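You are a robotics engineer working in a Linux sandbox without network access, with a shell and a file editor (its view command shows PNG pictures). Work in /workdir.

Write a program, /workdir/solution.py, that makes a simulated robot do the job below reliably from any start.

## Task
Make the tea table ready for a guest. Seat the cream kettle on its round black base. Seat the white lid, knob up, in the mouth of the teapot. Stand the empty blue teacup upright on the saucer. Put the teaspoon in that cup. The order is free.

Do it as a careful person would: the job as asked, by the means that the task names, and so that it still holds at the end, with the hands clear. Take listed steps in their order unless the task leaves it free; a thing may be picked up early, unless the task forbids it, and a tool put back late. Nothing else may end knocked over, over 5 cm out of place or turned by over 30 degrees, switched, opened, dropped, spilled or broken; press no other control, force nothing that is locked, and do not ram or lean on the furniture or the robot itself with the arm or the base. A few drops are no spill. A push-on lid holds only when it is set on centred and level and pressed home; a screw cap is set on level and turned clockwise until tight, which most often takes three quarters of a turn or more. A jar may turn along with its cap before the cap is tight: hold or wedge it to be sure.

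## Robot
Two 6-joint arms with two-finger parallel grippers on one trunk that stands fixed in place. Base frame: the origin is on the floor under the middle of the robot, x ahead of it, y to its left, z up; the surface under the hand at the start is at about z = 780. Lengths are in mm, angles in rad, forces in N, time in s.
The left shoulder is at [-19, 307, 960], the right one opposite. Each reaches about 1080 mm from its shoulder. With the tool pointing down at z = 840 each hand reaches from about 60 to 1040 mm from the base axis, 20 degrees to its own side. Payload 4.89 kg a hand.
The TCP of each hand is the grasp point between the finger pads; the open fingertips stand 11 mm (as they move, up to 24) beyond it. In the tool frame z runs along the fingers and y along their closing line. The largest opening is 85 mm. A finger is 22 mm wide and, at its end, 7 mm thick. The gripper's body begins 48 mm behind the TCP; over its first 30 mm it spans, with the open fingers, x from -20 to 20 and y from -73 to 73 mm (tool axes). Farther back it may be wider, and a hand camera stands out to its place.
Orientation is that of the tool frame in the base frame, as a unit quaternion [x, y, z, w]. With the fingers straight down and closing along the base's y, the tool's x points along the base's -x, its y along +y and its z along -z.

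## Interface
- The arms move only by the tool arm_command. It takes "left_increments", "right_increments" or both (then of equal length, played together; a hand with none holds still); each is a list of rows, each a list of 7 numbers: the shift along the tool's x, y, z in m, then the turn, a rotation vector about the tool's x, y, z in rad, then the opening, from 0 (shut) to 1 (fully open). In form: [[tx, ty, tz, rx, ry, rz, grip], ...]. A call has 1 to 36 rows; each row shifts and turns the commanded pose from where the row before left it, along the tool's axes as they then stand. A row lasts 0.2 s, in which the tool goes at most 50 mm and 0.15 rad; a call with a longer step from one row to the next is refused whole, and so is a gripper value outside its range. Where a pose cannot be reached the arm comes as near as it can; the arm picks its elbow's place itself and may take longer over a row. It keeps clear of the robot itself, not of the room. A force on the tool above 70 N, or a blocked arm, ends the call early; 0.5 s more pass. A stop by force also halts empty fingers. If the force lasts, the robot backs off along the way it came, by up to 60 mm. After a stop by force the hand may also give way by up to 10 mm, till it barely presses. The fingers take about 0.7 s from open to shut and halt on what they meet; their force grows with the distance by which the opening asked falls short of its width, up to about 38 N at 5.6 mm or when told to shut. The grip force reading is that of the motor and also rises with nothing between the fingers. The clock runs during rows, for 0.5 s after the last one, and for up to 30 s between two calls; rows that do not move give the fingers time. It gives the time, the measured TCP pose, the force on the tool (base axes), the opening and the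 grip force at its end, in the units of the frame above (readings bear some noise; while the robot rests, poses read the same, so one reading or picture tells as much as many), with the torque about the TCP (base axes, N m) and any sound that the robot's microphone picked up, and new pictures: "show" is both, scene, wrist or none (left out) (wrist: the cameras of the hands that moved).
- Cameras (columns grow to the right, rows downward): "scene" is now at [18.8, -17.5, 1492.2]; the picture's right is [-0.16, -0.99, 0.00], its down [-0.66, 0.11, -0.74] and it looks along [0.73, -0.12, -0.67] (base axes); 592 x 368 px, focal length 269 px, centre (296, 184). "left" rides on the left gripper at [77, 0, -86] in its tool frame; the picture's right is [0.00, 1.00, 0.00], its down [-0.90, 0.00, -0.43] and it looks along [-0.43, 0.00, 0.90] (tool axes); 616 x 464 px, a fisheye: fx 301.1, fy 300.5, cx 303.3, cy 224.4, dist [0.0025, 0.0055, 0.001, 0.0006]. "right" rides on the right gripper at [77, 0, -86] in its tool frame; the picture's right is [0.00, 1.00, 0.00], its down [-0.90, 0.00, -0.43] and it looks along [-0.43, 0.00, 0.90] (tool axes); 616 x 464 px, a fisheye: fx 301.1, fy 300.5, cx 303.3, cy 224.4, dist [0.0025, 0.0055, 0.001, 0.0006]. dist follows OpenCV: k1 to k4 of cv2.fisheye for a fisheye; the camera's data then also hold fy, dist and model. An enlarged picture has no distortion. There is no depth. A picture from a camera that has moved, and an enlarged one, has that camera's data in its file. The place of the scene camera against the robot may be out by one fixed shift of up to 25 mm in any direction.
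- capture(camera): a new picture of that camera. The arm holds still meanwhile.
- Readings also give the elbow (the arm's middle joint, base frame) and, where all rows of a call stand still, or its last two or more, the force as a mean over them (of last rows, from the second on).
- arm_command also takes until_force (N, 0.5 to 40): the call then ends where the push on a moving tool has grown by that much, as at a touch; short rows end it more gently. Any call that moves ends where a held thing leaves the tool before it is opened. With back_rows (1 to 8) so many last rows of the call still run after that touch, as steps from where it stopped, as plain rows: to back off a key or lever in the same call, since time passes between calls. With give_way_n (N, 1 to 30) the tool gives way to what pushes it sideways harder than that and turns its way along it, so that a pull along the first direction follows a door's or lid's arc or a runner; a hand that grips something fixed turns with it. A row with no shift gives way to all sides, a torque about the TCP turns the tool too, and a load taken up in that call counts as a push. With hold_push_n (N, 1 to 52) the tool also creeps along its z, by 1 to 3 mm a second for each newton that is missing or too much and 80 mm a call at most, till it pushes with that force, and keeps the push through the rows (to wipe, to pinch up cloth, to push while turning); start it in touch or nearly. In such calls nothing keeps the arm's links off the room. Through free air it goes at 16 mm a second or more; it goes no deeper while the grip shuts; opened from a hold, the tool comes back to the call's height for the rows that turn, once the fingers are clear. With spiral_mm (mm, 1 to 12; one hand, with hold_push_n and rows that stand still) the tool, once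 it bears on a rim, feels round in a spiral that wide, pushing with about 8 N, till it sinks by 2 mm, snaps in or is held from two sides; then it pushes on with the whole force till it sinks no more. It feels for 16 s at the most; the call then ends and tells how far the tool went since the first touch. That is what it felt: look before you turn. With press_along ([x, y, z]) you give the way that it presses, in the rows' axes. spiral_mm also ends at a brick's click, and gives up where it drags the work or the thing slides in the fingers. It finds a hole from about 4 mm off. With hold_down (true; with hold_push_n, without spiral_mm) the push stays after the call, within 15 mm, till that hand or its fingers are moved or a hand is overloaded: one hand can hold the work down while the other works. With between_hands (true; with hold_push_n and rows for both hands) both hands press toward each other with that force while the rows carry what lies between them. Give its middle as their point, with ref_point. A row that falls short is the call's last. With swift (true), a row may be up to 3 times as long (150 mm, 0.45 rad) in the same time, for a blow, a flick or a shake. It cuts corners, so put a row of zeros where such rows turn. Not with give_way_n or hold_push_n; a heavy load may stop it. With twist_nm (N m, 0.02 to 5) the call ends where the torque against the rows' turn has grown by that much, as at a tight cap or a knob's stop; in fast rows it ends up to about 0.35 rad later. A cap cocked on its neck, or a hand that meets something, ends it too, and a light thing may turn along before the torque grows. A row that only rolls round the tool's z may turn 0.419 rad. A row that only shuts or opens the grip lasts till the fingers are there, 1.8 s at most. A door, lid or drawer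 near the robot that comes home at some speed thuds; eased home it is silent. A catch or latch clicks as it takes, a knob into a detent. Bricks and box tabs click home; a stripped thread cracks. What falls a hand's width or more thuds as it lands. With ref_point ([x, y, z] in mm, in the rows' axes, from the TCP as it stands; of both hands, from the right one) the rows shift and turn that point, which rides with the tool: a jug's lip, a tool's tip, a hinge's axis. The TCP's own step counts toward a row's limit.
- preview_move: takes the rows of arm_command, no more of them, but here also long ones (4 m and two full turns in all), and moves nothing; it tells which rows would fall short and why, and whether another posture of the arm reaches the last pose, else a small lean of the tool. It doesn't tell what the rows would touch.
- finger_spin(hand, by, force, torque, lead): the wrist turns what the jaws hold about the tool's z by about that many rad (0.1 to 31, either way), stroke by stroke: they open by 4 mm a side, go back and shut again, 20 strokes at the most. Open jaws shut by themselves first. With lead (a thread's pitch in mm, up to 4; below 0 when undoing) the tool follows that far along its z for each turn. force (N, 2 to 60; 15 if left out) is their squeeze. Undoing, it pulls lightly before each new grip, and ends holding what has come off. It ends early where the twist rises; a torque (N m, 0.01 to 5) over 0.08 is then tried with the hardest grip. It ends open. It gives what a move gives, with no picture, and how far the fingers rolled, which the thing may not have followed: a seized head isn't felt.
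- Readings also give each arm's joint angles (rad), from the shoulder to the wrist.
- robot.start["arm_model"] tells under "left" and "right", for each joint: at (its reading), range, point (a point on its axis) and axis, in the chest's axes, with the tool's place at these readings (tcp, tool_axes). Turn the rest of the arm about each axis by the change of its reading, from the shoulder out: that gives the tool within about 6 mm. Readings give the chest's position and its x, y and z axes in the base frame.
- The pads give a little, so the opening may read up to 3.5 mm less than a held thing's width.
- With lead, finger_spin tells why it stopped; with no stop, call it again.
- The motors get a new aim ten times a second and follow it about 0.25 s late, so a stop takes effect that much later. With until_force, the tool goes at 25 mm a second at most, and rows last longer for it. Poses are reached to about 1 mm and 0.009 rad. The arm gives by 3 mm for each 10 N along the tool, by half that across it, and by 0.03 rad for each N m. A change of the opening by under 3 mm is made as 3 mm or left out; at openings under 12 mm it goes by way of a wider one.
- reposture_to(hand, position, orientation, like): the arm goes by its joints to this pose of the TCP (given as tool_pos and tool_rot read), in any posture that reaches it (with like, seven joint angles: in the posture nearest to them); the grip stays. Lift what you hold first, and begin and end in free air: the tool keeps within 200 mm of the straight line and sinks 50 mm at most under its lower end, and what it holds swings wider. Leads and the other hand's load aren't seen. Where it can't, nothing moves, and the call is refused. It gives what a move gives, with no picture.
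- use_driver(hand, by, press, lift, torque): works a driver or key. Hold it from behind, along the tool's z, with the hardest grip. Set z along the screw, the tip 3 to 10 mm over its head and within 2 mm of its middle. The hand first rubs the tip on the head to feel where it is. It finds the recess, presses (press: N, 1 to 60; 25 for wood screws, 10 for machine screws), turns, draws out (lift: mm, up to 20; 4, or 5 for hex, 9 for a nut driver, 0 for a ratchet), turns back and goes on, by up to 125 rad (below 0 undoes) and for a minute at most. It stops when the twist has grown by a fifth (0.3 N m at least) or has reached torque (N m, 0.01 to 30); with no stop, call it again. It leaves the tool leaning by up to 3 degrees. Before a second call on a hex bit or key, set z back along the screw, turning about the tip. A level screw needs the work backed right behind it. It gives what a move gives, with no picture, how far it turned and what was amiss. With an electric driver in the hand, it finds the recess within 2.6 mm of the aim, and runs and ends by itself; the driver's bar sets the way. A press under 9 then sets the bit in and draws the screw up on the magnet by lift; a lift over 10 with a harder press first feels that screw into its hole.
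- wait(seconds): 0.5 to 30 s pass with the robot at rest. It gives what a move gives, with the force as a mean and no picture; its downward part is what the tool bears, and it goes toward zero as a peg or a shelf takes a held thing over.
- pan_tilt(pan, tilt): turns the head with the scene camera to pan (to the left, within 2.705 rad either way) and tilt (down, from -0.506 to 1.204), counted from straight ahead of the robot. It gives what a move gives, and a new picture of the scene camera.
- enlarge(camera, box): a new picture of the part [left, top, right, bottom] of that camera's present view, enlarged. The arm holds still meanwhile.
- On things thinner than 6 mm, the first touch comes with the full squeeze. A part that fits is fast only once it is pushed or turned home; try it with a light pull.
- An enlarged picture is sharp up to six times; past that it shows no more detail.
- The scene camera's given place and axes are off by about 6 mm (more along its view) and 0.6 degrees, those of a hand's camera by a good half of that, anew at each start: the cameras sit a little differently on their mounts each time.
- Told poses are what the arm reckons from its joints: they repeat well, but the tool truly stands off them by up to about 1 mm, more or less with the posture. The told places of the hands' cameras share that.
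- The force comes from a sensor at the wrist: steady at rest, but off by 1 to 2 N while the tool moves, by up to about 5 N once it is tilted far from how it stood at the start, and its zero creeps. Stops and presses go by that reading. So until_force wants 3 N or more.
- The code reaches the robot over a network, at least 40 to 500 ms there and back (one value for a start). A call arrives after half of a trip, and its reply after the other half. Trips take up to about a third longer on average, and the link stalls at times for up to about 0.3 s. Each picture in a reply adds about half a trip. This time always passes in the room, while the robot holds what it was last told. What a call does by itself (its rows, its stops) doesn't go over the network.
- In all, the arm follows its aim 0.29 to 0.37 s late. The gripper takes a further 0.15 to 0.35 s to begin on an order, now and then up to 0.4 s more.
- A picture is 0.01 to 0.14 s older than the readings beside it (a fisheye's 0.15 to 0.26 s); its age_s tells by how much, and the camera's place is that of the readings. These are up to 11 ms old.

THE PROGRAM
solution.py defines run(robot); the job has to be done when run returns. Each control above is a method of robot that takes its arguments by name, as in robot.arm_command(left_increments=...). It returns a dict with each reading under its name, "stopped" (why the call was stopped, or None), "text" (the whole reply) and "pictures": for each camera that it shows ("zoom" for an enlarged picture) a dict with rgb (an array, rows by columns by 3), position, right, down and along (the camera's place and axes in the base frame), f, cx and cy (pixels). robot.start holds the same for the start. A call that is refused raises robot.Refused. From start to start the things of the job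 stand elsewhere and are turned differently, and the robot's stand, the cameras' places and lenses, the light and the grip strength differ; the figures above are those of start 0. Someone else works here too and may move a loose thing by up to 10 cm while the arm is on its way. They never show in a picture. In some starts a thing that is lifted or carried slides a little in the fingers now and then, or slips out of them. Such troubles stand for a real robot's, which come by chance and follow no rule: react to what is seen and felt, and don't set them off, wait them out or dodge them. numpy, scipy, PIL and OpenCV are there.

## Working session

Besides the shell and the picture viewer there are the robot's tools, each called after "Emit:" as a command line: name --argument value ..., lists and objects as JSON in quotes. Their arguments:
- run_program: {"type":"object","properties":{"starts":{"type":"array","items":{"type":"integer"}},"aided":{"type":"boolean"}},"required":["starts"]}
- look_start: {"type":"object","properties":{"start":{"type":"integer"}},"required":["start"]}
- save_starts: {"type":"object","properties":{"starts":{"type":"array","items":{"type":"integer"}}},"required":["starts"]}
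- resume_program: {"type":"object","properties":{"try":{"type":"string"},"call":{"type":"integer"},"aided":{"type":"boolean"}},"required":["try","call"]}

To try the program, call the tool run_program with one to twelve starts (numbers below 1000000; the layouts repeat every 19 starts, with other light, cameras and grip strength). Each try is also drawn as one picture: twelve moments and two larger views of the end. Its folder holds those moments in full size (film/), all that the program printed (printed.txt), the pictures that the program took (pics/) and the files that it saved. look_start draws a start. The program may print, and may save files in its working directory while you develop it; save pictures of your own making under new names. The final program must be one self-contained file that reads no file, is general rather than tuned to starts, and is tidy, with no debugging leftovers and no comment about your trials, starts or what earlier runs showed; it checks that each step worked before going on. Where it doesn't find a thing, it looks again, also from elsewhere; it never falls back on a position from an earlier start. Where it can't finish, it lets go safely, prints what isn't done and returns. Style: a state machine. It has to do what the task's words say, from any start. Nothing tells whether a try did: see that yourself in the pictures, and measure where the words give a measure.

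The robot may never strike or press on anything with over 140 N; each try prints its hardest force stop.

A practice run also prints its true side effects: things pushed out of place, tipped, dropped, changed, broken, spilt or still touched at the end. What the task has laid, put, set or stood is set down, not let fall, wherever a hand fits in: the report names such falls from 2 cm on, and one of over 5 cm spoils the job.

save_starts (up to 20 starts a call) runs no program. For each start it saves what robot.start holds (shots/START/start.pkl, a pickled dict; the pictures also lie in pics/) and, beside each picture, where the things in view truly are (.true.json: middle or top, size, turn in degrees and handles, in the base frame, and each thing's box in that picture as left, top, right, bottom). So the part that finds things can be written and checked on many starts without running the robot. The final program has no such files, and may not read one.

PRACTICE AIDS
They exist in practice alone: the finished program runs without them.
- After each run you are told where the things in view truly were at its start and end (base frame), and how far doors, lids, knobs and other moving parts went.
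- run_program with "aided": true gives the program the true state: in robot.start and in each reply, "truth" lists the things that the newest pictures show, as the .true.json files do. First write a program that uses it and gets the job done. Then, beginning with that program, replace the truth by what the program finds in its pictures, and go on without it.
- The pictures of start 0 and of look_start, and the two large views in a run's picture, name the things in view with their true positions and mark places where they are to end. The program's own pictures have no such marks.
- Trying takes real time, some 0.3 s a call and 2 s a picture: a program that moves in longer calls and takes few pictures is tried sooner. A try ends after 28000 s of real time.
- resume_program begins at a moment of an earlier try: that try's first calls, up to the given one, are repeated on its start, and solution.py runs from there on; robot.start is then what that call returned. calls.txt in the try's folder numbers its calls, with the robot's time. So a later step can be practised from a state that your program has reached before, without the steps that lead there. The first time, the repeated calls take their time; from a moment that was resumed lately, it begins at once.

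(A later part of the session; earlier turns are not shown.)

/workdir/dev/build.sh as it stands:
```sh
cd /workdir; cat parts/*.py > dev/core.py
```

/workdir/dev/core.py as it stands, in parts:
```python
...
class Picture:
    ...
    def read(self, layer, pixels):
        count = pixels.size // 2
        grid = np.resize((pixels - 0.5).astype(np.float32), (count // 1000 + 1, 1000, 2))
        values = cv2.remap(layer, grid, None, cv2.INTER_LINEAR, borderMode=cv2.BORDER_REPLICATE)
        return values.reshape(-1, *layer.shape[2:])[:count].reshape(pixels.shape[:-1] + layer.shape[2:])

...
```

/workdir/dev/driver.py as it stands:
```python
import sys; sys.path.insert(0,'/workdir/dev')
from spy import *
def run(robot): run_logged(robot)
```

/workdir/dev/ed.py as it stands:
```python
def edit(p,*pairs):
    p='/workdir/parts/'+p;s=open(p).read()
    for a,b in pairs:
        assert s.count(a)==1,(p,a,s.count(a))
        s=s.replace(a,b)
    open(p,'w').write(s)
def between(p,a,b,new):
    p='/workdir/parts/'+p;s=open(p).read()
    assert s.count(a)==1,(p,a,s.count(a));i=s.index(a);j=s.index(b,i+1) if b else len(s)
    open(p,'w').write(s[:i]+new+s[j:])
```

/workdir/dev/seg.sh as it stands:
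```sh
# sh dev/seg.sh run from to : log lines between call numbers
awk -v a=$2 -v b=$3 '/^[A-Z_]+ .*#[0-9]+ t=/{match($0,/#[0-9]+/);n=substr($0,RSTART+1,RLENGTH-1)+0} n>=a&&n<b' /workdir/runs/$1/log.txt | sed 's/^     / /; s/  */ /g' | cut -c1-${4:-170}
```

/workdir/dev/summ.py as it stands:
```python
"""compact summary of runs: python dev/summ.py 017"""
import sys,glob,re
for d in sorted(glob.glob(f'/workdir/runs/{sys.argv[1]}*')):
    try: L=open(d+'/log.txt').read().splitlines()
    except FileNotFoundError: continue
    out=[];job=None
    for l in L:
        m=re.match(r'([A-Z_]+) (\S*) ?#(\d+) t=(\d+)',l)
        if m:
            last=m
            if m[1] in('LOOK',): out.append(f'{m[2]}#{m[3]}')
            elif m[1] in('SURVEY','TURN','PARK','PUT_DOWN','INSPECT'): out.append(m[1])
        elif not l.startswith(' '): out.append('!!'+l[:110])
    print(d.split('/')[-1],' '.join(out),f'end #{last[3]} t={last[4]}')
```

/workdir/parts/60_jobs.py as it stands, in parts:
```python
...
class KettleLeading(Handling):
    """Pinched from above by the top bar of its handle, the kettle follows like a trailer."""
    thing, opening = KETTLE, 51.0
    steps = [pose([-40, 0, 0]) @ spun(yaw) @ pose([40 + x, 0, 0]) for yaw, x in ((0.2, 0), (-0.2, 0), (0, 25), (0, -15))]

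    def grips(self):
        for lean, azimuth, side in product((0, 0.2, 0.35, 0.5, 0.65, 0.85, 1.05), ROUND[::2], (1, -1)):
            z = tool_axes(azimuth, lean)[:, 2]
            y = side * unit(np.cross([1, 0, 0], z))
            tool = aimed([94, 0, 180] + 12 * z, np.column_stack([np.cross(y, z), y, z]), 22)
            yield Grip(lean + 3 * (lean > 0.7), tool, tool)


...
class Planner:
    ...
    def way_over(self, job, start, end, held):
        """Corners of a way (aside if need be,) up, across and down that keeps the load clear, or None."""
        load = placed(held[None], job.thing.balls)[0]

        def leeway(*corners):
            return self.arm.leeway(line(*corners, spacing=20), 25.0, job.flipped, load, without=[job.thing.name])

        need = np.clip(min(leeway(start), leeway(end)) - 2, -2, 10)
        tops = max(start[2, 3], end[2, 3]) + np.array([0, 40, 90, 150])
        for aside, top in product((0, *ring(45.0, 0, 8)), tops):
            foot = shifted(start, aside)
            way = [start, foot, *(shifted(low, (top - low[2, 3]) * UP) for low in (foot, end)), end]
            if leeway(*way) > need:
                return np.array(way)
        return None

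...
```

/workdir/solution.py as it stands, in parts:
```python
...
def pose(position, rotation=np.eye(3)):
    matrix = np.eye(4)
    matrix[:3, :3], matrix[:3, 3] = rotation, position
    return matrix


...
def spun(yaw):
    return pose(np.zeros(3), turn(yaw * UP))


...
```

```bash
cd /workdir; PYTHONPATH=dev python - <<'E'
from ed import *
edit('60_jobs.py',
("""    steps = [pose([-40, 0, 0]) @ spun(yaw) @ pose([40 + x, 0, 0]) for yaw, x in ((0.2, 0), (-0.2, 0), (0, 25), (0, -15))]
""","""    steps = [pose([-40, 0, 0]) @ spun(yaw) @ pose([40 + ahead, 0, 0])
             for yaw, ahead in ((0.2, 0), (-0.2, 0), (0, 25), (0, -15))]
"""),
('''"""Corners of a way (aside if need be,) up, across and down that keeps the load clear, or None."""''',
 '''"""Corners of a way that keeps the load clear: aside if need be, then up, across and down. Or None."""'''))
E
sed -i "s/'TURN'/'LEAD'/" dev/summ.py
sh dev/build.sh; cp dev/driver.py solution.py; cat dev/spy.py | head -80
```

```text
"""dev instrumentation: logs states, fits and truth"""
import sys,pickle,time; sys.path.insert(0,'/workdir/dev')
import core
from core import *
from ds import OFF,SH
np.set_printoptions(precision=1,suppress=True,linewidth=170)
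TRUTH={};PICS=[];STEPS=[]
def tp(t):
    if t['name']=='kettle' and t['tilt']:
        y=np.radians(t['yaw']);th=max(t['foot_top_z'][1]-t['foot_top_z'][0]-196,0)/216
        c=np.array([*t['centre'][:2],np.mean(t['foot_top_z'])])+turn(y*UP)@turn([0,-th,0])@[-31.5,0,-98]
        return f"TRUE(nose down) {c[:2]} z{c[2]-840:.0f} yaw{t['yaw']:.0f} tilt{np.degrees(th):.1f}"
    y=np.radians(t['yaw']);c=np.array(t['centre'],float)-OFF[t['name']]*heading(y)
    return f"TRUE {c[:2]} z{t['foot_top_z'][0]-840:.0f} yaw{(t['yaw']+180*(t['name']=='teaspoon')+180)%360-180:.0f} tilt{t.get('tilt')}"
def ps(p): return 'None' if p is None else f"{p[:2,3]} z{p[2,3]-840:.1f} yaw{np.degrees(yaw_of(p)):.0f} tilt{np.degrees(tilt_of(p)):.1f}"
class Spy:
    trace=False
    def __init__(s,robot): s.r=robot;s.start=robot.start;s.Refused=robot.Refused;s.n=0;s.t=0;s.t0=time.time()
    def __getattr__(s,name):
        f=getattr(s.r,name)
        def call(**k):
            if s.n>700 or time.time()-s.t0>3000: raise RuntimeError('dev cap reached')
            r=f(**k);s.n+=1;s.t=r.get('time_s',s.t)
            for t in r.get('truth') or []:
                if t['name']=='floral teacup' and (abs(t['yaw']-45)<.5 and t['centre'][1]>-30 or t['centre'][0]<350 or t['centre'][2]>1200): continue
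                if t['name'] in SH: TRUTH[SH[t['name']]]=(s.n,t)
            if r.get('stopped'): print(f'     #{s.n} stopped: {r["stopped"][:150]}'.replace('the force on the tool changed by as much as was asked','TOUCH').split('TOUCH;')[0],[r.get(x+'_contact_force') for x in ('left','right') if x+'_increments' in k])
            if s.trace and name=='arm_command': print(f'     #{s.n}',*[np.array(r['right_'+x]) for x in ('tool_pos','contact_force','torque','width')],truth(KETTLE,s))
            return r
        return call
def truth(shape,spy):
    return tp(TRUTH[shape][1])+('' if TRUTH[shape][0]==spy.n else f' (old #{TRUTH[shape][0]})') if shape in TRUTH else ''
def instrument(robot):
    spy=Spy(robot);depth=[0]
    f0,e0,s0,o0=core.find,core.fit_edges,Arm.snap,Arm.set_opening
    def find(shape,pics,*a,**k):
        depth[0]+=1;p,s=f0(shape,pics,*a,**k);depth[0]-=1
        print(f'     find {shape.name} {s:.2f} {ps(p)}  {truth(shape,spy)}');return p,s
    def fit(shape,place,pics,lee,*a,**k):
        p,s=e0(shape,place,pics,lee,*a,**k)
        if not depth[0]:
            print(f'     fit {shape.name} {s:.2f} {ps(p)} d{(p-place)[:3,3]}  {truth(shape,spy)}');FITS.append((spy.n,shape.name,place,p))
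        return p,s
    FITS=[]
    l0=core.fit_loose
    def loose(shape,place,pics,*a,**k):
        depth[0]+=1;p,s=l0(shape,place,pics,*a,**k);depth[0]-=1
        print(f'     loose {shape.name} {s:.2f} {ps(p)} d{(p-place)[:3,3]}  {truth(shape,spy)}');FITS.append((spy.n,shape.name,place,p));return p,s
    core.fit_loose=loose
    def snap(self,*a,**k):
        p=s0(self,*a,**k);PICS.append(dict(n=spy.n,data=p.data,tool=p.tool,opening=p.opening,truth={s.name:t for s,(n,t) in TRUTH.items() if n==spy.n}));return p
    def so(self,o):
        f=self.reading('contact_force');o0(self,o)
        print(f'     #{spy.n} opening {o:.0f}: w {self.width:.1f} ff {self.reading("finger_force"):.0f} F {f}->{self.reading("contact_force")} tool {self.tool[:3,3]}')
    core.find,core.fit_edges,Arm.snap,Arm.set_opening=find,fit,snap,so
    for st in State:
        name=st.name.lower()
        if hasattr(TeaTable,name):
            def mk(g,name):
                def h(self,*a,**k):
                    STEPS.append(1);assert len(STEPS)<250,'dev step cap';print(f'{name.upper()} {self.job.thing.name if self.job else ""} #{spy.n} t={spy.t:.0f}');return g(self,*a,**k)
                return h
            setattr(TeaTable,name,mk(getattr(TeaTable,name),name))
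    def save(m):
        pickle.dump(dict(pics=PICS,fits=FITS,err=m.arm.camera_error,table=m.room.table.pose),open('log.pkl','wb'))
    return spy,save
def run_logged(robot,setup=None):
    out=sys.stdout;sys.stdout=open('log.txt','w',buffering=1)
    spy,save=instrument(robot);m=TeaTable(spy)
    if setup: setup(m)
    try: m.run()
    except Exception:
        import traceback;traceback.print_exc(file=sys.stdout);out.write(traceback.format_exc()[-300:])
    finally: save(m);sys.stdout.close();sys.stdout=out
```

Emit:
run_program --starts '[315,316,318,320]' --aided true

```text
start 315: the program ran to its end; ended at 358 s after 183 calls; force stops 0; side effects: none; picture: runs/034_start315/film.png
truly, at the start (base frame, mm): kettle middle [983.0, -530.0, 938.0], turned 168.0 degrees; kettle base middle [1138.0, -337.0, 851.0], turned 51.0 degrees; teapot lid middle [901.0, -277.0, 860.0], turned 13.0 degrees; teapot middle [930.0, -61.0, 899.0], turned -45.0 degrees; floral teacup middle [752.0, -329.0, 868.0], turned 8.0 degrees; floral saucer middle [489.0, -47.0, 849.0], turned 67.0 degrees; teaspoon middle [820.0, -139.0, 847.0], turned 167.0 degrees; floral teacup middle [627.0, 104.0, 868.0], turned 45.0 degrees; milk jug middle [733.0, 181.0, 890.0], turned 45.0 degrees
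truly, at the end (base frame, mm): kettle middle [1108.0, -328.0, 954.0], turned 165.0 degrees; kettle base middle [1138.0, -337.0, 851.0], turned 51.0 degrees; teapot lid middle [932.0, -62.0, 969.0], turned 14.0 degrees; teapot middle [930.0, -61.0, 899.0], turned -45.0 degrees; floral teacup middle [501.0, -44.0, 873.0], turned 15.0 degrees; floral saucer middle [489.0, -47.0, 849.0], turned 67.0 degrees; teaspoon middle [517.0, -66.0, 896.0], turned 145.0 degrees; floral teacup middle [916.0, -637.0, 1448.0], turned -136.0 degrees; floral teacup middle [627.0, 104.0, 868.0], turned 45.0 degrees; tea tin middle [805.0, -745.0, 1471.0], turned -134.0 degrees
truly, parts that move: kettle lid turns from 0 (shut) to 82 (open) degrees: -0 at the start, -0 to -0 on the way, -0 at the end; kettle switch turns from 0 (shut) to 14 (open) degrees: -0 at the start, -0 to -0 on the way, 0 at the end; Q key slides from 0 (shut) to 6 (open) mm: -0 at the start, -0 to -0 on the way, -0 at the end; A key slides from 0 (shut) to 6 (open) mm: -0 at the start, -0 to -0 on the way, -0 at the end

start 316: the program ran to its end; ended at 601 s after 293 calls; force stops 0; side effects: none; picture: runs/034_start316/film.png
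truly, at the start (base frame, mm): kettle middle [904.0, -597.0, 938.0], turned 45.0 degrees; kettle base middle [1018.0, -351.0, 851.0], turned 117.0 degrees; teapot lid middle [776.0, -509.0, 860.0], turned 144.0 degrees; teapot middle [889.0, -37.0, 899.0], turned 129.0 degrees; floral teacup middle [598.0, -346.0, 868.0], turned -54.0 degrees; floral saucer middle [486.0, -202.0, 849.0], turned 122.0 degrees; teaspoon middle [834.0, -237.0, 847.0], turned -133.0 degrees; floral teacup middle [511.0, -12.0, 868.0], turned 45.0 degrees; milk jug middle [617.0, 65.0, 890.0], turned 45.0 degrees; Q key middle [419.0, -654.0, 841.0], slid to -0.0 (shut 0.0, open 6.0); W key middle [404.0, -669.0, 841.0], slid to -0.0 (shut 0.0, open 6.0); A key middle [397.0, -644.0, 833.0], slid to -0.0 (shut 0.0, open 6.0); E key middle [389.0, -684.0, 841.0], slid to -0.0 (shut 0.0, open 6.0); S key middle [382.0, -658.0, 833.0], slid to -0.0 (shut 0.0, open 6.0); Z key middle [375.0, -633.0, 825.0], slid to -0.0 (shut 0.0, open 6.0); D key middle [368.0, -673.0, 833.0], slid to -0.0 (shut 0.0, open 6.0)
truly, at the end (base frame, mm): kettle middle [987.0, -343.0, 954.0], turned 165.0 degrees; kettle base middle [1018.0, -351.0, 851.0], turned 117.0 degrees; teapot lid middle [886.0, -34.0, 969.0], turned 152.0 degrees; teapot middle [889.0, -37.0, 899.0], turned 129.0 degrees; floral teacup middle [494.0, -210.0, 873.0], turned -47.0 degrees; floral saucer middle [486.0, -202.0, 849.0], turned 122.0 degrees; teaspoon middle [507.0, -176.0, 896.0], turned -131.0 degrees; floral teacup middle [916.0, -637.0, 1448.0], turned -136.0 degrees; kettle lid middle [1014.0, -351.0, 1055.0], turned to -0.0 degrees (shut 0.0, open 82.0); milk jug middle [617.0, 65.0, 890.0], turned 45.0 degrees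; tea tin middle [805.0, -745.0, 1471.0], turned -134.0 degrees; floral teacup middle [511.0, -12.0, 868.0], turned 45.0 degrees
truly, parts that move: Q key slides from 0 (shut) to 6 (open) mm: -0 at the start, -0 to -0 on the way, -0 at the end; W key slides from 0 (shut) to 6 (open) mm: -0 at the start, -0 to -0 on the way, -0 at the end; A key slides from 0 (shut) to 6 (open) mm: -0 at the start, -0 to -0 on the way, -0 at the end; E key slides from 0 (shut) to 6 (open) mm: -0 at the start, -0 to -0 on the way, -0 at the end; S key slides from 0 (shut) to 6 (open) mm: -0 at the start, -0 to -0 on the way, -0 at the end; Z key slides from 0 (shut) to 6 (open) mm: -0 at the start, -0 to -0 on the way, -0 at the end; D key slides from 0 (shut) to 6 (open) mm: -0 at the start, -0 to -0 on the way, -0 at the end; R key slides from 0 (shut) to 6 (open) mm: -0 at the start, -0 to -0 on the way, -0 at the end

start 318: the program ran to its end; ended at 437 s after 220 calls; force stops 0; side effects: none; picture: runs/034_start318/film.png
truly, at the start (base frame, mm): kettle middle [908.0, -547.0, 938.0], turned -37.0 degrees; kettle base middle [1123.0, -328.0, 851.0], turned -27.0 degrees; teapot lid middle [846.0, -312.0, 860.0], turned 99.0 degrees; teapot middle [907.0, -84.0, 899.0], turned -45.0 degrees; floral teacup middle [652.0, -262.0, 868.0], turned -46.0 degrees; floral saucer middle [513.0, -66.0, 849.0], turned -110.0 degrees; teaspoon middle [722.0, 20.0, 847.0], turned 21.0 degrees; floral teacup middle [604.0, 80.0, 868.0], turned 45.0 degrees; milk jug middle [710.0, 158.0, 890.0], turned 45.0 degrees
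truly, at the end (base frame, mm): kettle middle [1092.0, -320.0, 954.0], turned 165.0 degrees; kettle base middle [1123.0, -328.0, 851.0], turned -27.0 degrees; teapot lid middle [909.0, -86.0, 969.0], turned 99.0 degrees; teapot middle [907.0, -84.0, 899.0], turned -45.0 degrees; floral teacup middle [521.0, -74.0, 873.0], turned -47.0 degrees; floral saucer middle [513.0, -66.0, 849.0], turned -110.0 degrees; teaspoon middle [485.0, -85.0, 896.0], turned 37.0 degrees; floral teacup middle [916.0, -637.0, 1448.0], turned -136.0 degrees; floral teacup middle [604.0, 80.0, 868.0], turned 45.0 degrees; tea tin middle [805.0, -745.0, 1471.0], turned -134.0 degrees
truly, parts that move: kettle lid turns from 0 (shut) to 82 (open) degrees: -0 at the start, -0 to -0 on the way, -0 at the end; kettle switch turns from 0 (shut) to 14 (open) degrees: -0 at the start, -0 to -0 on the way, 0 at the end

start 320: the program ran to its end; ended at 407 s after 205 calls; force stops 0; side effects: none; picture: runs/034_start320/film.png
truly, at the start (base frame, mm): kettle middle [861.0, -500.0, 938.0], turned -35.0 degrees; kettle base middle [1115.0, -274.0, 851.0], turned 110.0 degrees; teapot lid middle [800.0, -233.0, 860.0], turned -21.0 degrees; teapot middle [806.0, -6.0, 899.0], turned -54.0 degrees; floral teacup middle [595.0, -298.0, 868.0], turned 94.0 degrees; floral saucer middle [602.0, -74.0, 849.0], turned 136.0 degrees; teaspoon middle [701.0, -178.0, 847.0], turned 45.0 degrees; floral teacup middle [526.0, 56.0, 868.0], turned 45.0 degrees; milk jug middle [632.0, 134.0, 890.0], turned 45.0 degrees; kettle lid middle [838.0, -483.0, 1039.0], turned to -0.0 degrees (shut 0.0, open 82.0); Q key middle [419.0, -654.0, 841.0], slid to -0.0 (shut 0.0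, open 6.0); A key middle [397.0, -643.0, 833.0], slid to -0.0 (shut 0.0, open 6.0); W key middle [404.0, -669.0, 841.0], slid to -0.0 (shut 0.0, open 6.0); Z key middle [375.0, -633.0, 825.0], slid to -0.0 (shut 0.0, open 6.0); S key middle [383.0, -658.0, 833.0], slid to -0.0 (shut 0.0, open 6.0); E key middle [390.0, -684.0, 841.0], slid to -0.0 (shut 0.0, open 6.0)
truly, at the end (base frame, mm): kettle middle [1084.0, -266.0, 954.0], turned 164.0 degrees; kettle base middle [1115.0, -274.0, 851.0], turned 110.0 degrees; teapot lid middle [809.0, -9.0, 969.0], turned -19.0 degrees; teapot middle [806.0, -6.0, 899.0], turned -54.0 degrees; floral teacup middle [600.0, -64.0, 873.0], turned 92.0 degrees; floral saucer middle [602.0, -74.0, 849.0], turned 136.0 degrees; teaspoon middle [579.0, -102.0, 896.0], turned 50.0 degrees; yellow floral tea towel middle [383.0, 495.0, 1441.0], its own corners [[303.0, 527.0, 1331.0], [425.0, 439.0, 1323.0], [442.0, 448.0, 1336.0], [343.0, 542.0, 1327.0]], 18% lying open; floral teacup middle [916.0, -637.0, 1448.0], turned -136.0 degrees; floral teacup middle [526.0, 56.0, 868.0], turned 45.0 degrees; milk jug middle [632.0, 134.0, 890.0], turned 45.0 degrees; tea tin middle [805.0, -745.0, 1471.0], turned -134.0 degrees
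truly, parts that move: kettle lid turns from 0 (shut) to 82 (open) degrees: -0 at the start, -0 to -0 on the way, -0 at the end; Q key slides from 0 (shut) to 6 (open) mm: -0 at the start, -0 to -0 on the way, -0 at the end; A key slides from 0 (shut) to 6 (open) mm: -0 at the start, -0 to -0 on the way, -0 at the end; W key slides from 0 (shut) to 6 (open) mm: -0 at the start, -0 to -0 on the way, -0 at the end; Z key slides from 0 (shut) to 6 (open) mm: -0 at the start, -0 to -0 on the way, -0 at the end; S key slides from 0 (shut) to 6 (open) mm: -0 at the start, -0 to -0 on the way, -0 at the end; E key slides from 0 (shut) to 6 (open) mm: -0 at the start, -0 to -0 on the way, -0 at the end; kettle switch turns from 0 (shut) to 14 (open) degrees: -0 at the start, -0 to -0 on the way, 0 at the end
```

```bash
cd /workdir; python dev/summ.py 034
```

```text
034_start315 SURVEY cup#22 spoon#57 lid#89 !!grasp: the fingers missed the lid PUT_DOWN lid#104 kettle#135 INSPECT end #182 t=354
034_start316 SURVEY cup#22 spoon#56 lid#88 kettle#120 LEAD kettle#139 LEAD kettle#156 !!lift_over: a move was cut short (stopped in row 8 (right hand): the force on the tool changed by as much as wa PARK kettle#188 !!carry: the kettle is not seen in the fingers PUT_DOWN kettle#215 !!carry: a move was cut short (stopped in row 4 (right hand): the force on the tool changed by as much as was as PUT_DOWN kettle#241 INSPECT end #292 t=598
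034_start318 SURVEY cup#22 spoon#55 LEAD spoon#70 lid#103 kettle#134 LEAD kettle#149 LEAD kettle#168 INSPECT end #219 t=434
034_start320 SURVEY cup#22 spoon#56 lid#86 !!carry: a move was cut short (stopped in row 5 (right hand): the held thing left the tool; the commanded pose i PUT_DOWN lid#107 kettle#135 LEAD kettle#154 INSPECT end #204 t=403
```

```bash
cd /workdir; sh dev/seg.sh 034_start318 55 85 200; echo ------; sh dev/seg.sh 034_start316 120 245 200
```

```text
CHOOSE cup #55 t=90
LOOK spoon #55 t=90
 find spoon 0.81 [766.3 38.8] z0.0 yaw-159 tilt0.0 TRUE [766.8 37.2] z0 yaw-159 tilt0
 fit spoon 0.87 [766.4 38.9] z0.0 yaw-159 tilt0.0 d[-1.1 -0.8 0. ] TRUE [766.8 37.2] z0 yaw-159 tilt0
 fit spoon 0.88 [766.4 38.8] z0.0 yaw-159 tilt0.0 d[0.1 0. 0. ] TRUE [766.8 37.2] z0 yaw-159 tilt0
 fit full cup 0.97 [595.2 72.6] z0.0 yaw0 tilt0.0 d[0.3 0.1 0. ] 
 find cup 0.80 [513. -63.1] z0.0 yaw-48 tilt0.0 TRUE [512.5 -64.9] z5 yaw-47 tilt0
 fit cup 0.92 [512.3 -65.2] z6.2 yaw-46 tilt0.0 d[0.2 0.1 0.1] TRUE [512.5 -64.9] z5 yaw-47 tilt0
 fit cup 0.91 [512.3 -65.2] z5.7 yaw-47 tilt0.0 d[-0.6 -2. 5.7] TRUE [512.5 -64.9] z5 yaw-47 tilt0
 fit saucer 0.74 [511.7 -64.6] z0.0 yaw0 tilt0.0 d[-0.1 0.6 0. ] TRUE [513. -66.] z0 yaw-110 tilt0
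LEAD spoon #61 t=98
 #62 opening 0: w 0.0 ff 34 F [ 0. 0. -1.1]->[ 0.1 -0.1 -1. ] tool [ 546.7 -55.1 1092.6]
 find spoon 0.74 [767. 38.] z0.0 yaw-158 tilt0.0 TRUE [766.8 37.2] z0 yaw-159 tilt0
 fit spoon 0.88 [766.8 38.1] z0.0 yaw-158 tilt0.0 d[ 0.4 -0.7 0. ] TRUE [766.8 37.2] z0 yaw-159 tilt0
 fit spoon 0.88 [766.5 38.2] z0.0 yaw-158 tilt0.0 d[-0.5 0.1 0. ] TRUE [766.8 37.2] z0 yaw-159 tilt0
 #67 stopped: stopped in row 15 (right hand): [[0.3, 0.5, 1.0]]
CHOOSE spoon #70 t=126
LOOK spoon #70 t=126
 find spoon 0.78 [ 782.8 -147.2] z0.0 yaw-158 tilt0.0 TRUE [ 782.5 -148. ] z-1 yaw-158 tilt5
 fit spoon 0.92 [ 782.9 -147.1] z0.0 yaw-158 tilt0.0 d[-0.8 -0.8 0. ] TRUE [ 782.5 -148. ] z-1 yaw-158 tilt5
 fit spoon 0.90 [ 782.8 -147.1] z0.0 yaw-158 tilt0.0 d[0.1 0.1 0. ] TRUE [ 782.5 -148. ] z-1 yaw-158 tilt5
 fit lid 0.96 [ 846.1 -310.9] z0.0 yaw0 tilt0.0 d[0.1 0.1 0. ] TRUE [ 846. -312.] z0 yaw99 tilt0
 find cup 0.80 [512.7 -63.3] z0.0 yaw-48 tilt0.0 TRUE [512.5 -64.9] z5 yaw-47 tilt0
 fit cup 0.89 [512. -65.4] z6.2 yaw-46 tilt0.0 d[-0.2 -0.2 0. ] TRUE [512.5 -64.9] z5 yaw-47 tilt0
 fit cup 0.89 [512.1 -65.3] z5.7 yaw-47 tilt0.0 d[-0.6 -2. 5.7] TRUE [512.5 -64.9] z5 yaw-47 tilt0
 fit saucer 0.70 [514.1 -66.7] z0.0 yaw0 tilt0.0 d[ 2.4 -2.1 0. ] TRUE [513. -66.] z0 yaw-110 tilt0
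APPROACH spoon #76 t=134
 #77 opening 30: w 30.0 ff 0 F [ 0.7 -0.3 -1. ]->[ 0.6 -0.3 -1. ] tool [ 546.9 -55.1 1092.1]
 find spoon 0.72 [ 782. -147.3] z0.0 yaw-158 tilt0.0 TRUE [ 782.5 -148. ] z-1 yaw-158 tilt5
 fit spoon 0.86 [ 782.2 -147.3] z0.0 yaw-158 tilt0.0 d[-0.7 -0.2 0. ] TRUE [ 782.5 -148. ] z-1 yaw-158 tilt5
 fit spoon 0.83 [ 782.1 -147.3] z0.0 yaw-158 tilt0.0 d[0.2 0. 0. ] TRUE [ 782.5 -148. ] z-1 yaw-158 tilt5
GRASP spoon #80 t=144
 #84 opening 0: w 7.6 ff 42 F [ 0.1 -0.1 -0.5]->[ 0.3 -0.3 -0.6] tool [ 720.5 -172. 865. ]
------
CHOOSE lid #120 t=200
LOOK kettle #120 t=200
 find kettle 0.71 [ 880.2 -620.1] z0.0 yaw45 tilt0.0 TRUE [ 881.7 -619.3] z0 yaw45 tilt0
 fit kettle 0.87 [ 880.2 -620.1] z0.0 yaw45 tilt0.0 d[ 0.1 -0.1 0. ] TRUE [ 881.7 -619.3] z0 yaw45 tilt0
 fit kettle 0.87 [ 880.2 -620.1] z0.0 yaw45 tilt0.0 d[0. 0. 0.] TRUE [ 881.7 -619.3] z0 yaw45 tilt0
 find base 0.94 [1016.9 -352.7] z0.0 yaw0 tilt0.0 TRUE [1018. -351.] z0 yaw117 tilt0
 fit base 0.96 [1016.8 -352.6] z0.0 yaw0 tilt0.0 d[-0.3 -0.2 0. ] TRUE [1018. -351.] z0 yaw117 tilt0
 fit base 0.96 [1016.9 -352.6] z0.0 yaw0 tilt0.0 d[-0. 0. 0.] TRUE [1018. -351.] z0 yaw117 tilt0
LEAD kettle #126 t=210
 #127 opening 51: w 51.1 ff 0 F [ 0. -0.2 0.8]->[ 0. -0.4 0.7] tool [ 951.5 -356.8 1108.3]
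 find kettle 0.07 [ 924.7 -606.8] z0.0 yaw63 tilt0.0 TRUE [ 881.7 -619.3] z0 yaw45 tilt0
 fit kettle 0.77 [ 880.5 -619.9] z0.0 yaw44 tilt0.0 d[0.2 0.2 0. ] TRUE [ 881.7 -619.3] z0 yaw45 tilt0
 #134 opening 0: w 25.6 ff 43 F [0.4 0.6 0.4]->[1.1 0.4 1. ] tool [ 944.4 -550.3 1030.5]
 #137 stopped: stopped in row 32 (right hand): [[1.9, -0.1, 0.8]]
 #138 opening 51: w 51.1 ff 0 F [ 1.9 -0.1 0.8]->[-0.8 0. 0.6] tool [ 743.2 -394.3 1037.8]
CHOOSE kettle #139 t=257
LOOK kettle #139 t=257
 find kettle 0.57 [ 826.4 -459.5] z0.0 yaw136 tilt0.0 TRUE [ 826.7 -458.9] z0 yaw136 tilt0
 fit kettle 0.88 [ 826.4 -459.5] z0.0 yaw136 tilt0.0 d[ 7.5 -5.6 0. ] TRUE [ 826.7 -458.9] z0 yaw136 tilt0
 fit kettle 0.87 [ 826.4 -459.5] z0.0 yaw136 tilt0.0 d[-0. -0. 0.] TRUE [ 826.7 -458.9] z0 yaw136 tilt0
 find base 0.94 [1016.9 -352.6] z0.0 yaw0 tilt0.0 TRUE [1018. -351.] z0 yaw117 tilt0
 fit base 0.94 [1016.9 -352.7] z0.0 yaw0 tilt0.0 d[ 0.1 -0. 0. ] TRUE [1018. -351.] z0 yaw117 tilt0
 fit base 0.94 [1016.9 -352.7] z0.0 yaw0 tilt0.0 d[ 0. -0. 0.] TRUE [1018. -351.] z0 yaw117 tilt0
LEAD kettle #145 t=265
 #146 opening 51: w 51.1 ff 0 F [-0.7 0.3 0.6]->[-0.7 0.2 0.7] tool [ 950.1 -357.7 1107.4]
 find kettle 0.14 [ 825.7 -454. ] z0.0 yaw138 tilt0.0 TRUE [ 826.7 -458.9] z0 yaw136 tilt0
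 fit kettle 0.80 [ 826. -459.6] z0.0 yaw136 tilt0.0 d[-0.4 -0.1 0. ] TRUE [ 826.7 -458.9] z0 yaw136 tilt0
 #153 opening 0: w 23.6 ff 43 F [-0.2 -0.9 1.2]->[0.1 0.2 0.9] tool [ 758.2 -394.1 1031.8]
 #155 opening 51: w 51.7 ff 0 F [-2.8 1.9 0.4]->[-0.1 -0.3 0.2] tool [ 729.2 -439.2 1032.7]
CHOOSE kettle #156 t=288
LOOK kettle #156 t=288
 find kettle 0.60 [ 817.5 -473.1] z0.0 yaw159 tilt0.0 TRUE [ 818.4 -472.3] z0 yaw159 tilt0
 fit kettle 0.89 [ 817.6 -473.1] z0.0 yaw159 tilt0.0 d[-0.1 0.7 0. ] TRUE [ 818.4 -472.3] z0 yaw159 tilt0
 fit kettle 0.89 [ 817.6 -473.1] z0.0 yaw159 tilt0.0 d[ 0.1 -0. 0. ] TRUE [ 818.4 -472.3] z0 yaw159 tilt0
 find base 0.94 [1016.8 -352.7] z0.0 yaw0 tilt0.0 TRUE [1018. -351.] z0 yaw117 tilt0
 fit base 0.95 [1016.8 -352.7] z0.0 yaw0 tilt0.0 d[-0.1 -0.1 0. ] TRUE [1018. -351.] z0 yaw117 tilt0
 fit base 0.95 [1016.8 -352.7] z0.0 yaw0 tilt0.0 d[-0. -0. 0.] TRUE [1018. -351.] z0 yaw117 tilt0
APPROACH kettle #162 t=295
 #163 opening 51: w 51.7 ff 0 F [-1.1 -0.7 0.7]->[-0.9 -0.6 0.6] tool [ 950.9 -356.7 1108.3]
 find kettle 0.54 [ 816.3 -472.4] z0.0 yaw159 tilt0.0 TRUE [ 818.4 -472.3] z0 yaw159 tilt0
 fit kettle 0.87 [ 817.3 -472.9] z0.0 yaw159 tilt0.0 d[-0.3 0.2 0. ] TRUE [ 818.4 -472.3] z0 yaw159 tilt0
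 fit kettle 0.86 [ 817.1 -472.8] z0.0 yaw159 tilt0.0 d[ 0.9 -0.4 0. ] TRUE [ 818.4 -472.3] z0 yaw159 tilt0
GRASP kettle #168 t=309
 #172 opening 0: w 22.8 ff 40 F [0.7 1.9 0.9]->[1.2 1.3 0.9] tool [ 734.9 -442. 995.1]
CARRY kettle #173 t=323
 loose kettle 0.92 [ 819.1 -474.1] z42.3 yaw159 tilt0.8 d[ 2.1 -0.5 0.7] TRUE(nose down) [ 817.1 -471.8] z42 yaw159 tilt0.8
CARRY kettle #176 t=327
 loose kettle 0.89 [ 837.2 -428.4] z43.0 yaw160 tilt0.9 d[ 0.2 -0. 0.4] TRUE(nose down) [ 834.7 -425.6] z42 yaw159 tilt1.1
LIFT_OVER kettle #178 t=329
 #179 stopped: stopped in row 8 (right hand): [[1.1, 1.5, -13.7]]
lift_over: a move was cut short (stopped in row 8 (right hand): the force on the tool changed by as much as was asked; the commanded pose now lies on the row's line, as far along as the tool got)
RECOVER kettle #179 t=336
 loose kettle 0.91 [ 983.9 -367.5] z43.2 yaw164 tilt0.2 d[ 1. -1. 1.5] TRUE [ 985.3 -365.7] z43 yaw164 tilt0
PARK kettle #181 t=337
 #186 stopped: stopped in row 15 (right hand): [[1.1, 2.1, -6.1]]
 #187 opening 51: w 50.7 ff 0 F [ 1.1 2.1 -6.1]->[1.3 2.1 1. ] tool [ 601. -307.1 991.7]
CHOOSE kettle #188 t=367
LOOK kettle #188 t=367
 find kettle 0.57 [ 685.5 -339.1] z0.0 yaw158 tilt0.0 TRUE [ 686.2 -338.8] z0 yaw158 tilt0
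 fit kettle 0.85 [ 685.4 -339.1] z0.0 yaw158 tilt0.0 d[-0.7 0.9 0. ] TRUE [ 686.2 -338.8] z0 yaw158 tilt0
 fit kettle 0.85 [ 685.4 -339.1] z0.0 yaw158 tilt0.0 d[-0. -0. 0.] TRUE [ 686.2 -338.8] z0 yaw158 tilt0
 fit full cup 0.91 [502.3 -21. ] z0.0 yaw0 tilt0.0 d[0.2 0.9 0. ] 
 fit saucer 0.92 [ 485.4 -203. ] z0.0 yaw0 tilt0.0 d[0.1 0.6 0. ] TRUE [ 486. -202.] z0 yaw122 tilt0
 fit cup 0.91 [ 483.8 -201.4] z3.8 yaw-47 tilt0.0 d[-0.4 0.8 -1. ] TRUE [ 485.5 -200.9] z5 yaw-47 tilt0
 fit spoon 0.48 [ 485.9 -187.8] z16.6 yaw51 tilt0.0 d[-6.7 7. 2.7] TRUE [ 475.5 -212.2] z2 yaw49 tilt44
 loose spoon 0.92 [ 490.9 -195.2] z13.7 yaw48 tilt52.2 d[-1.7 -0.4 -0.1] TRUE [ 475.5 -212.2] z2 yaw49 tilt44
 find base 0.95 [1017. -352.5] z0.0 yaw0 tilt0.0 TRUE [1018. -351.] z0 yaw117 tilt0
 fit base 0.96 [1017. -352.5] z0.0 yaw0 tilt0.0 d[0.1 0.2 0. ] TRUE [1018. -351.] z0 yaw117 tilt0
 fit base 0.96 [1017. -352.5] z0.0 yaw0 tilt0.0 d[-0. 0. 0.] TRUE [1018. -351.] z0 yaw117 tilt0
APPROACH kettle #196 t=384
 #197 opening 51: w 50.7 ff 0 F [-0.3 -0.7 1.2]->[-0.9 -0.7 1. ] tool [ 950.1 -358. 1106.5]
 find kettle 0.50 [ 685.7 -339.2] z0.0 yaw158 tilt0.0 TRUE [ 686.2 -338.8] z0 yaw158 tilt0
 fit kettle 0.84 [ 685.6 -339.2] z0.0 yaw158 tilt0.0 d[ 0.2 -0.1 0. ] TRUE [ 686.2 -338.8] z0 yaw158 tilt0
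 fit kettle 0.85 [ 685.7 -339.3] z0.0 yaw158 tilt0.0 d[ 0. -0. 0.] TRUE [ 686.2 -338.8] z0 yaw158 tilt0
GRASP kettle #202 t=398
 #206 opening 0: w 23.6 ff 40 F [0.3 1. 1.4]->[-0.2 -2.3 2. ] tool [ 604.5 -307.1 995.1]
CARRY kettle #207 t=413
 loose kettle 0.45 [ 699.5 -343.1] z19.3 yaw159 tilt3.8 d[ 13.9 -4.1 -23. ] TRUE(nose down) [ 664.6 -330.1] z10 yaw158 tilt7.2
carry: the kettle is not seen in the fingers
RECOVER kettle #209 t=414
 loose kettle 0.41 [ 699.9 -344. ] z19.8 yaw158 tilt4.0 d[ 13.6 -4.9 -23.2] TRUE(nose down) [ 664.2 -329. ] z10 yaw158 tilt7.4
PUT_DOWN kettle #211 t=417
 #212 stopped: stopped in row 4 (right hand): [[-0.5, 3.2, -9.5]]
 #213 stopped: stopped in row 6 (right hand): [[-2.6, 2.7, -6.3]]
 #214 opening 51: w 50.7 ff 0 F [-2.6 2.7 -6.3]->[-2.3 2.9 -2.9] tool [ 600.8 -304.5 1034.3]
CHOOSE kettle #215 t=429
LOOK kettle #215 t=429
 find kettle 0.58 [ 665.8 -330.5] z0.0 yaw158 tilt0.0 TRUE [ 666.2 -329.8] z0 yaw158 tilt0
 fit kettle 0.71 [ 670.3 -330.4] z0.0 yaw159 tilt0.0 d[-18. 9.3 0. ] TRUE [ 666.2 -329.8] z0 yaw158 tilt0
 fit kettle 0.84 [ 665.8 -330.5] z0.0 yaw158 tilt0.0 d[-0. -0. 0.] TRUE [ 666.2 -329.8] z0 yaw158 tilt0
 fit full cup 0.94 [501.9 -21.5] z0.0 yaw0 tilt0.0 d[-0.4 -0.5 0. ] 
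 fit saucer 0.91 [ 485.3 -203.2] z0.0 yaw0 tilt0.0 d[-0.2 -0.3 0. ] TRUE [ 486. -202.] z0 yaw122 tilt0
 fit cup 0.96 [ 483.8 -201.6] z3.4 yaw-47 tilt0.0 d[-0.1 -0.2 -0.4] TRUE [ 485.5 -200.9] z5 yaw-47 tilt0
 fit spoon 0.48 [ 484.9 -187.7] z16.3 yaw50 tilt0.0 d[-5.9 7.5 2.5] TRUE [ 475.5 -212.2] z2 yaw49 tilt44
 loose spoon 0.90 [ 490.3 -195.1] z13.7 yaw47 tilt51.9 d[-0.5 0.1 0. ] TRUE [ 475.5 -212.2] z2 yaw49 tilt44
 find base 0.95 [1016.8 -352.6] z0.0 yaw0 tilt0.0 TRUE [1018. -351.] z0 yaw117 tilt0
 fit base 0.96 [1016.8 -352.6] z0.0 yaw0 tilt0.0 d[-0.2 -0.1 0. ] TRUE [1018. -351.] z0 yaw117 tilt0
 fit base 0.96 [1016.8 -352.6] z0.0 yaw0 tilt0.0 d[ 0. -0. 0.] TRUE [1018. -351.] z0 yaw117 tilt0
APPROACH kettle #223 t=446
 #224 opening 51: w 50.7 ff 0 F [-0.4 0.1 1.6]->[-0.3 0.1 1.6] tool [ 950.1 -356.8 1106.7]
 find kettle 0.52 [ 665.3 -330.3] z0.0 yaw158 tilt0.0 TRUE [ 666.2 -329.8] z0 yaw158 tilt0
 fit kettle 0.91 [ 666.1 -330.7] z0.0 yaw158 tilt0.0 d[ 0.3 -0.2 0. ] TRUE [ 666.2 -329.8] z0 yaw158 tilt0
 fit kettle 0.90 [ 666.1 -330.7] z0.0 yaw158 tilt0.0 d[ 0.9 -0.4 0. ] TRUE [ 666.2 -329.8] z0 yaw158 tilt0
GRASP kettle #229 t=460
 #231 opening 0: w 22.8 ff 40 F [0.4 2. 1. ]->[ 3.6 1.5 -0.1] tool [ 584.2 -297.7 995.1]
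CARRY kettle #232 t=472
 loose kettle 0.88 [ 666.7 -331. ] z42.1 yaw158 tilt0.6 d[ 2.2 -0.7 0.8] TRUE(nose down) [ 664.9 -329.3] z42 yaw158 tilt0.8
 #235 stopped: stopped in row 4 (right hand): [[-1.2, 2.3, -2.2]]
carry: a move was cut short (stopped in row 4 (right hand): the force on the tool changed by as much as was asked; the commanded pose now lies on the row's line, as far along as the tool got)
RECOVER kettle #235 t=477
 loose kettle 0.30 [ 733.4 -340.2] z26.8 yaw160 tilt7.2 d[ 10.6 -6.9 -19.5] TRUE(nose down) [ 699.5 -324.5] z9 yaw158 tilt6.6
PUT_DOWN kettle #237 t=478
 #238 stopped: stopped in row 4 (right hand): [[-0.6, 1.7, -5.1]]
 #239 stopped: stopped in row 5 (right hand): [[-0.7, 1.5, -5.1]]
 #240 opening 51: w 51.1 ff 0 F [-0.7 1.5 -5.1]->[-1.8 1.7 -1.9] tool [ 637.4 -299.3 1039.1]
CHOOSE kettle #241 t=490
LOOK kettle #241 t=490
 find kettle 0.57 [ 699.1 -325.5] z0.0 yaw158 tilt0.0 TRUE [ 699.2 -324.8] z0 yaw158 tilt0
 fit kettle 0.76 [ 702.5 -325.6] z0.0 yaw158 tilt0.0 d[-18.9 7.7 0. ] TRUE [ 699.2 -324.8] z0 yaw158 tilt0
 fit kettle 0.85 [ 699. -325.5] z0.0 yaw158 tilt0.0 d[-0. -0. 0.] TRUE [ 699.2 -324.8] z0 yaw158 tilt0
 fit full cup 0.96 [502.2 -21.3] z0.0 yaw0 tilt0.0 d[0.3 0.2 0. ] 
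 fit saucer 0.92 [ 485.7 -203. ] z0.0 yaw0 tilt0.0 d[0.5 0.2 0. ] TRUE [ 486. -202.] z0 yaw122 tilt0
 fit cup 0.96 [ 483.9 -201.5] z3.4 yaw-47 tilt0.0 d[ 0.1 0.1 -0. ] TRUE [ 485.5 -200.9] z5 yaw-47 tilt0
 fit spoon 0.36 [ 494.1 -198.5] z12.6 yaw46 tilt0.0 d[ 3.8 -3.4 -1.1] TRUE [ 475.5 -212.2] z2 yaw49 tilt44
 loose spoon 1.00 [ 490. -194.7] z13.9 yaw46 tilt51.5 d[-0.3 0.4 0.2] TRUE [ 475.5 -212.2] z2 yaw49 tilt44
 fit lid 0.91 [886.3 -34.9] z109.2 yaw8 tilt0.0 d[-0.1 0.6 1.3] TRUE [886. -34.] z109 yaw152 tilt0
 find base 0.93 [1016.7 -352.5] z0.0 yaw0 tilt0.0 TRUE [1018. -351.] z0 yaw117 tilt0
 fit base 0.94 [1016.7 -352.5] z0.0 yaw0 tilt0.0 d[-0.1 0.1 0. ] TRUE [1018. -351.] z0 yaw117 tilt0
 fit base 0.94 [1016.7 -352.5] z0.0 yaw0 tilt0.0 d[-0. 0. 0.] TRUE [1018. -351.] z0 yaw117 tilt0
```

```bash
cd /workdir; sh dev/build.sh; cp dev/core.py solution.py; cp dev/core.py dev/solution_035.py; python -m pyflakes solution.py 2>&1 | head; awk 'length>120 {print FNR}' solution.py; python - <<'E'
import ast,re
s=open('/workdir/solution.py').read()
t=ast.parse(s)
names=[n.name for n in ast.walk(t) if isinstance(n,(ast.FunctionDef,ast.ClassDef))]
names+=[x.id for n in t.body if isinstance(n,ast.Assign) for x in n.targets if isinstance(x,ast.Name)]
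for n in set(names):
    if len(re.findall(r'\b'+n+r'\b',s,flags=re.I))<2: print('unused',n)
E
grep -n "open(\|pickle\|import os\|start [0-9]" solution.py
```

```text
python3.13: No module named pyflakes
```

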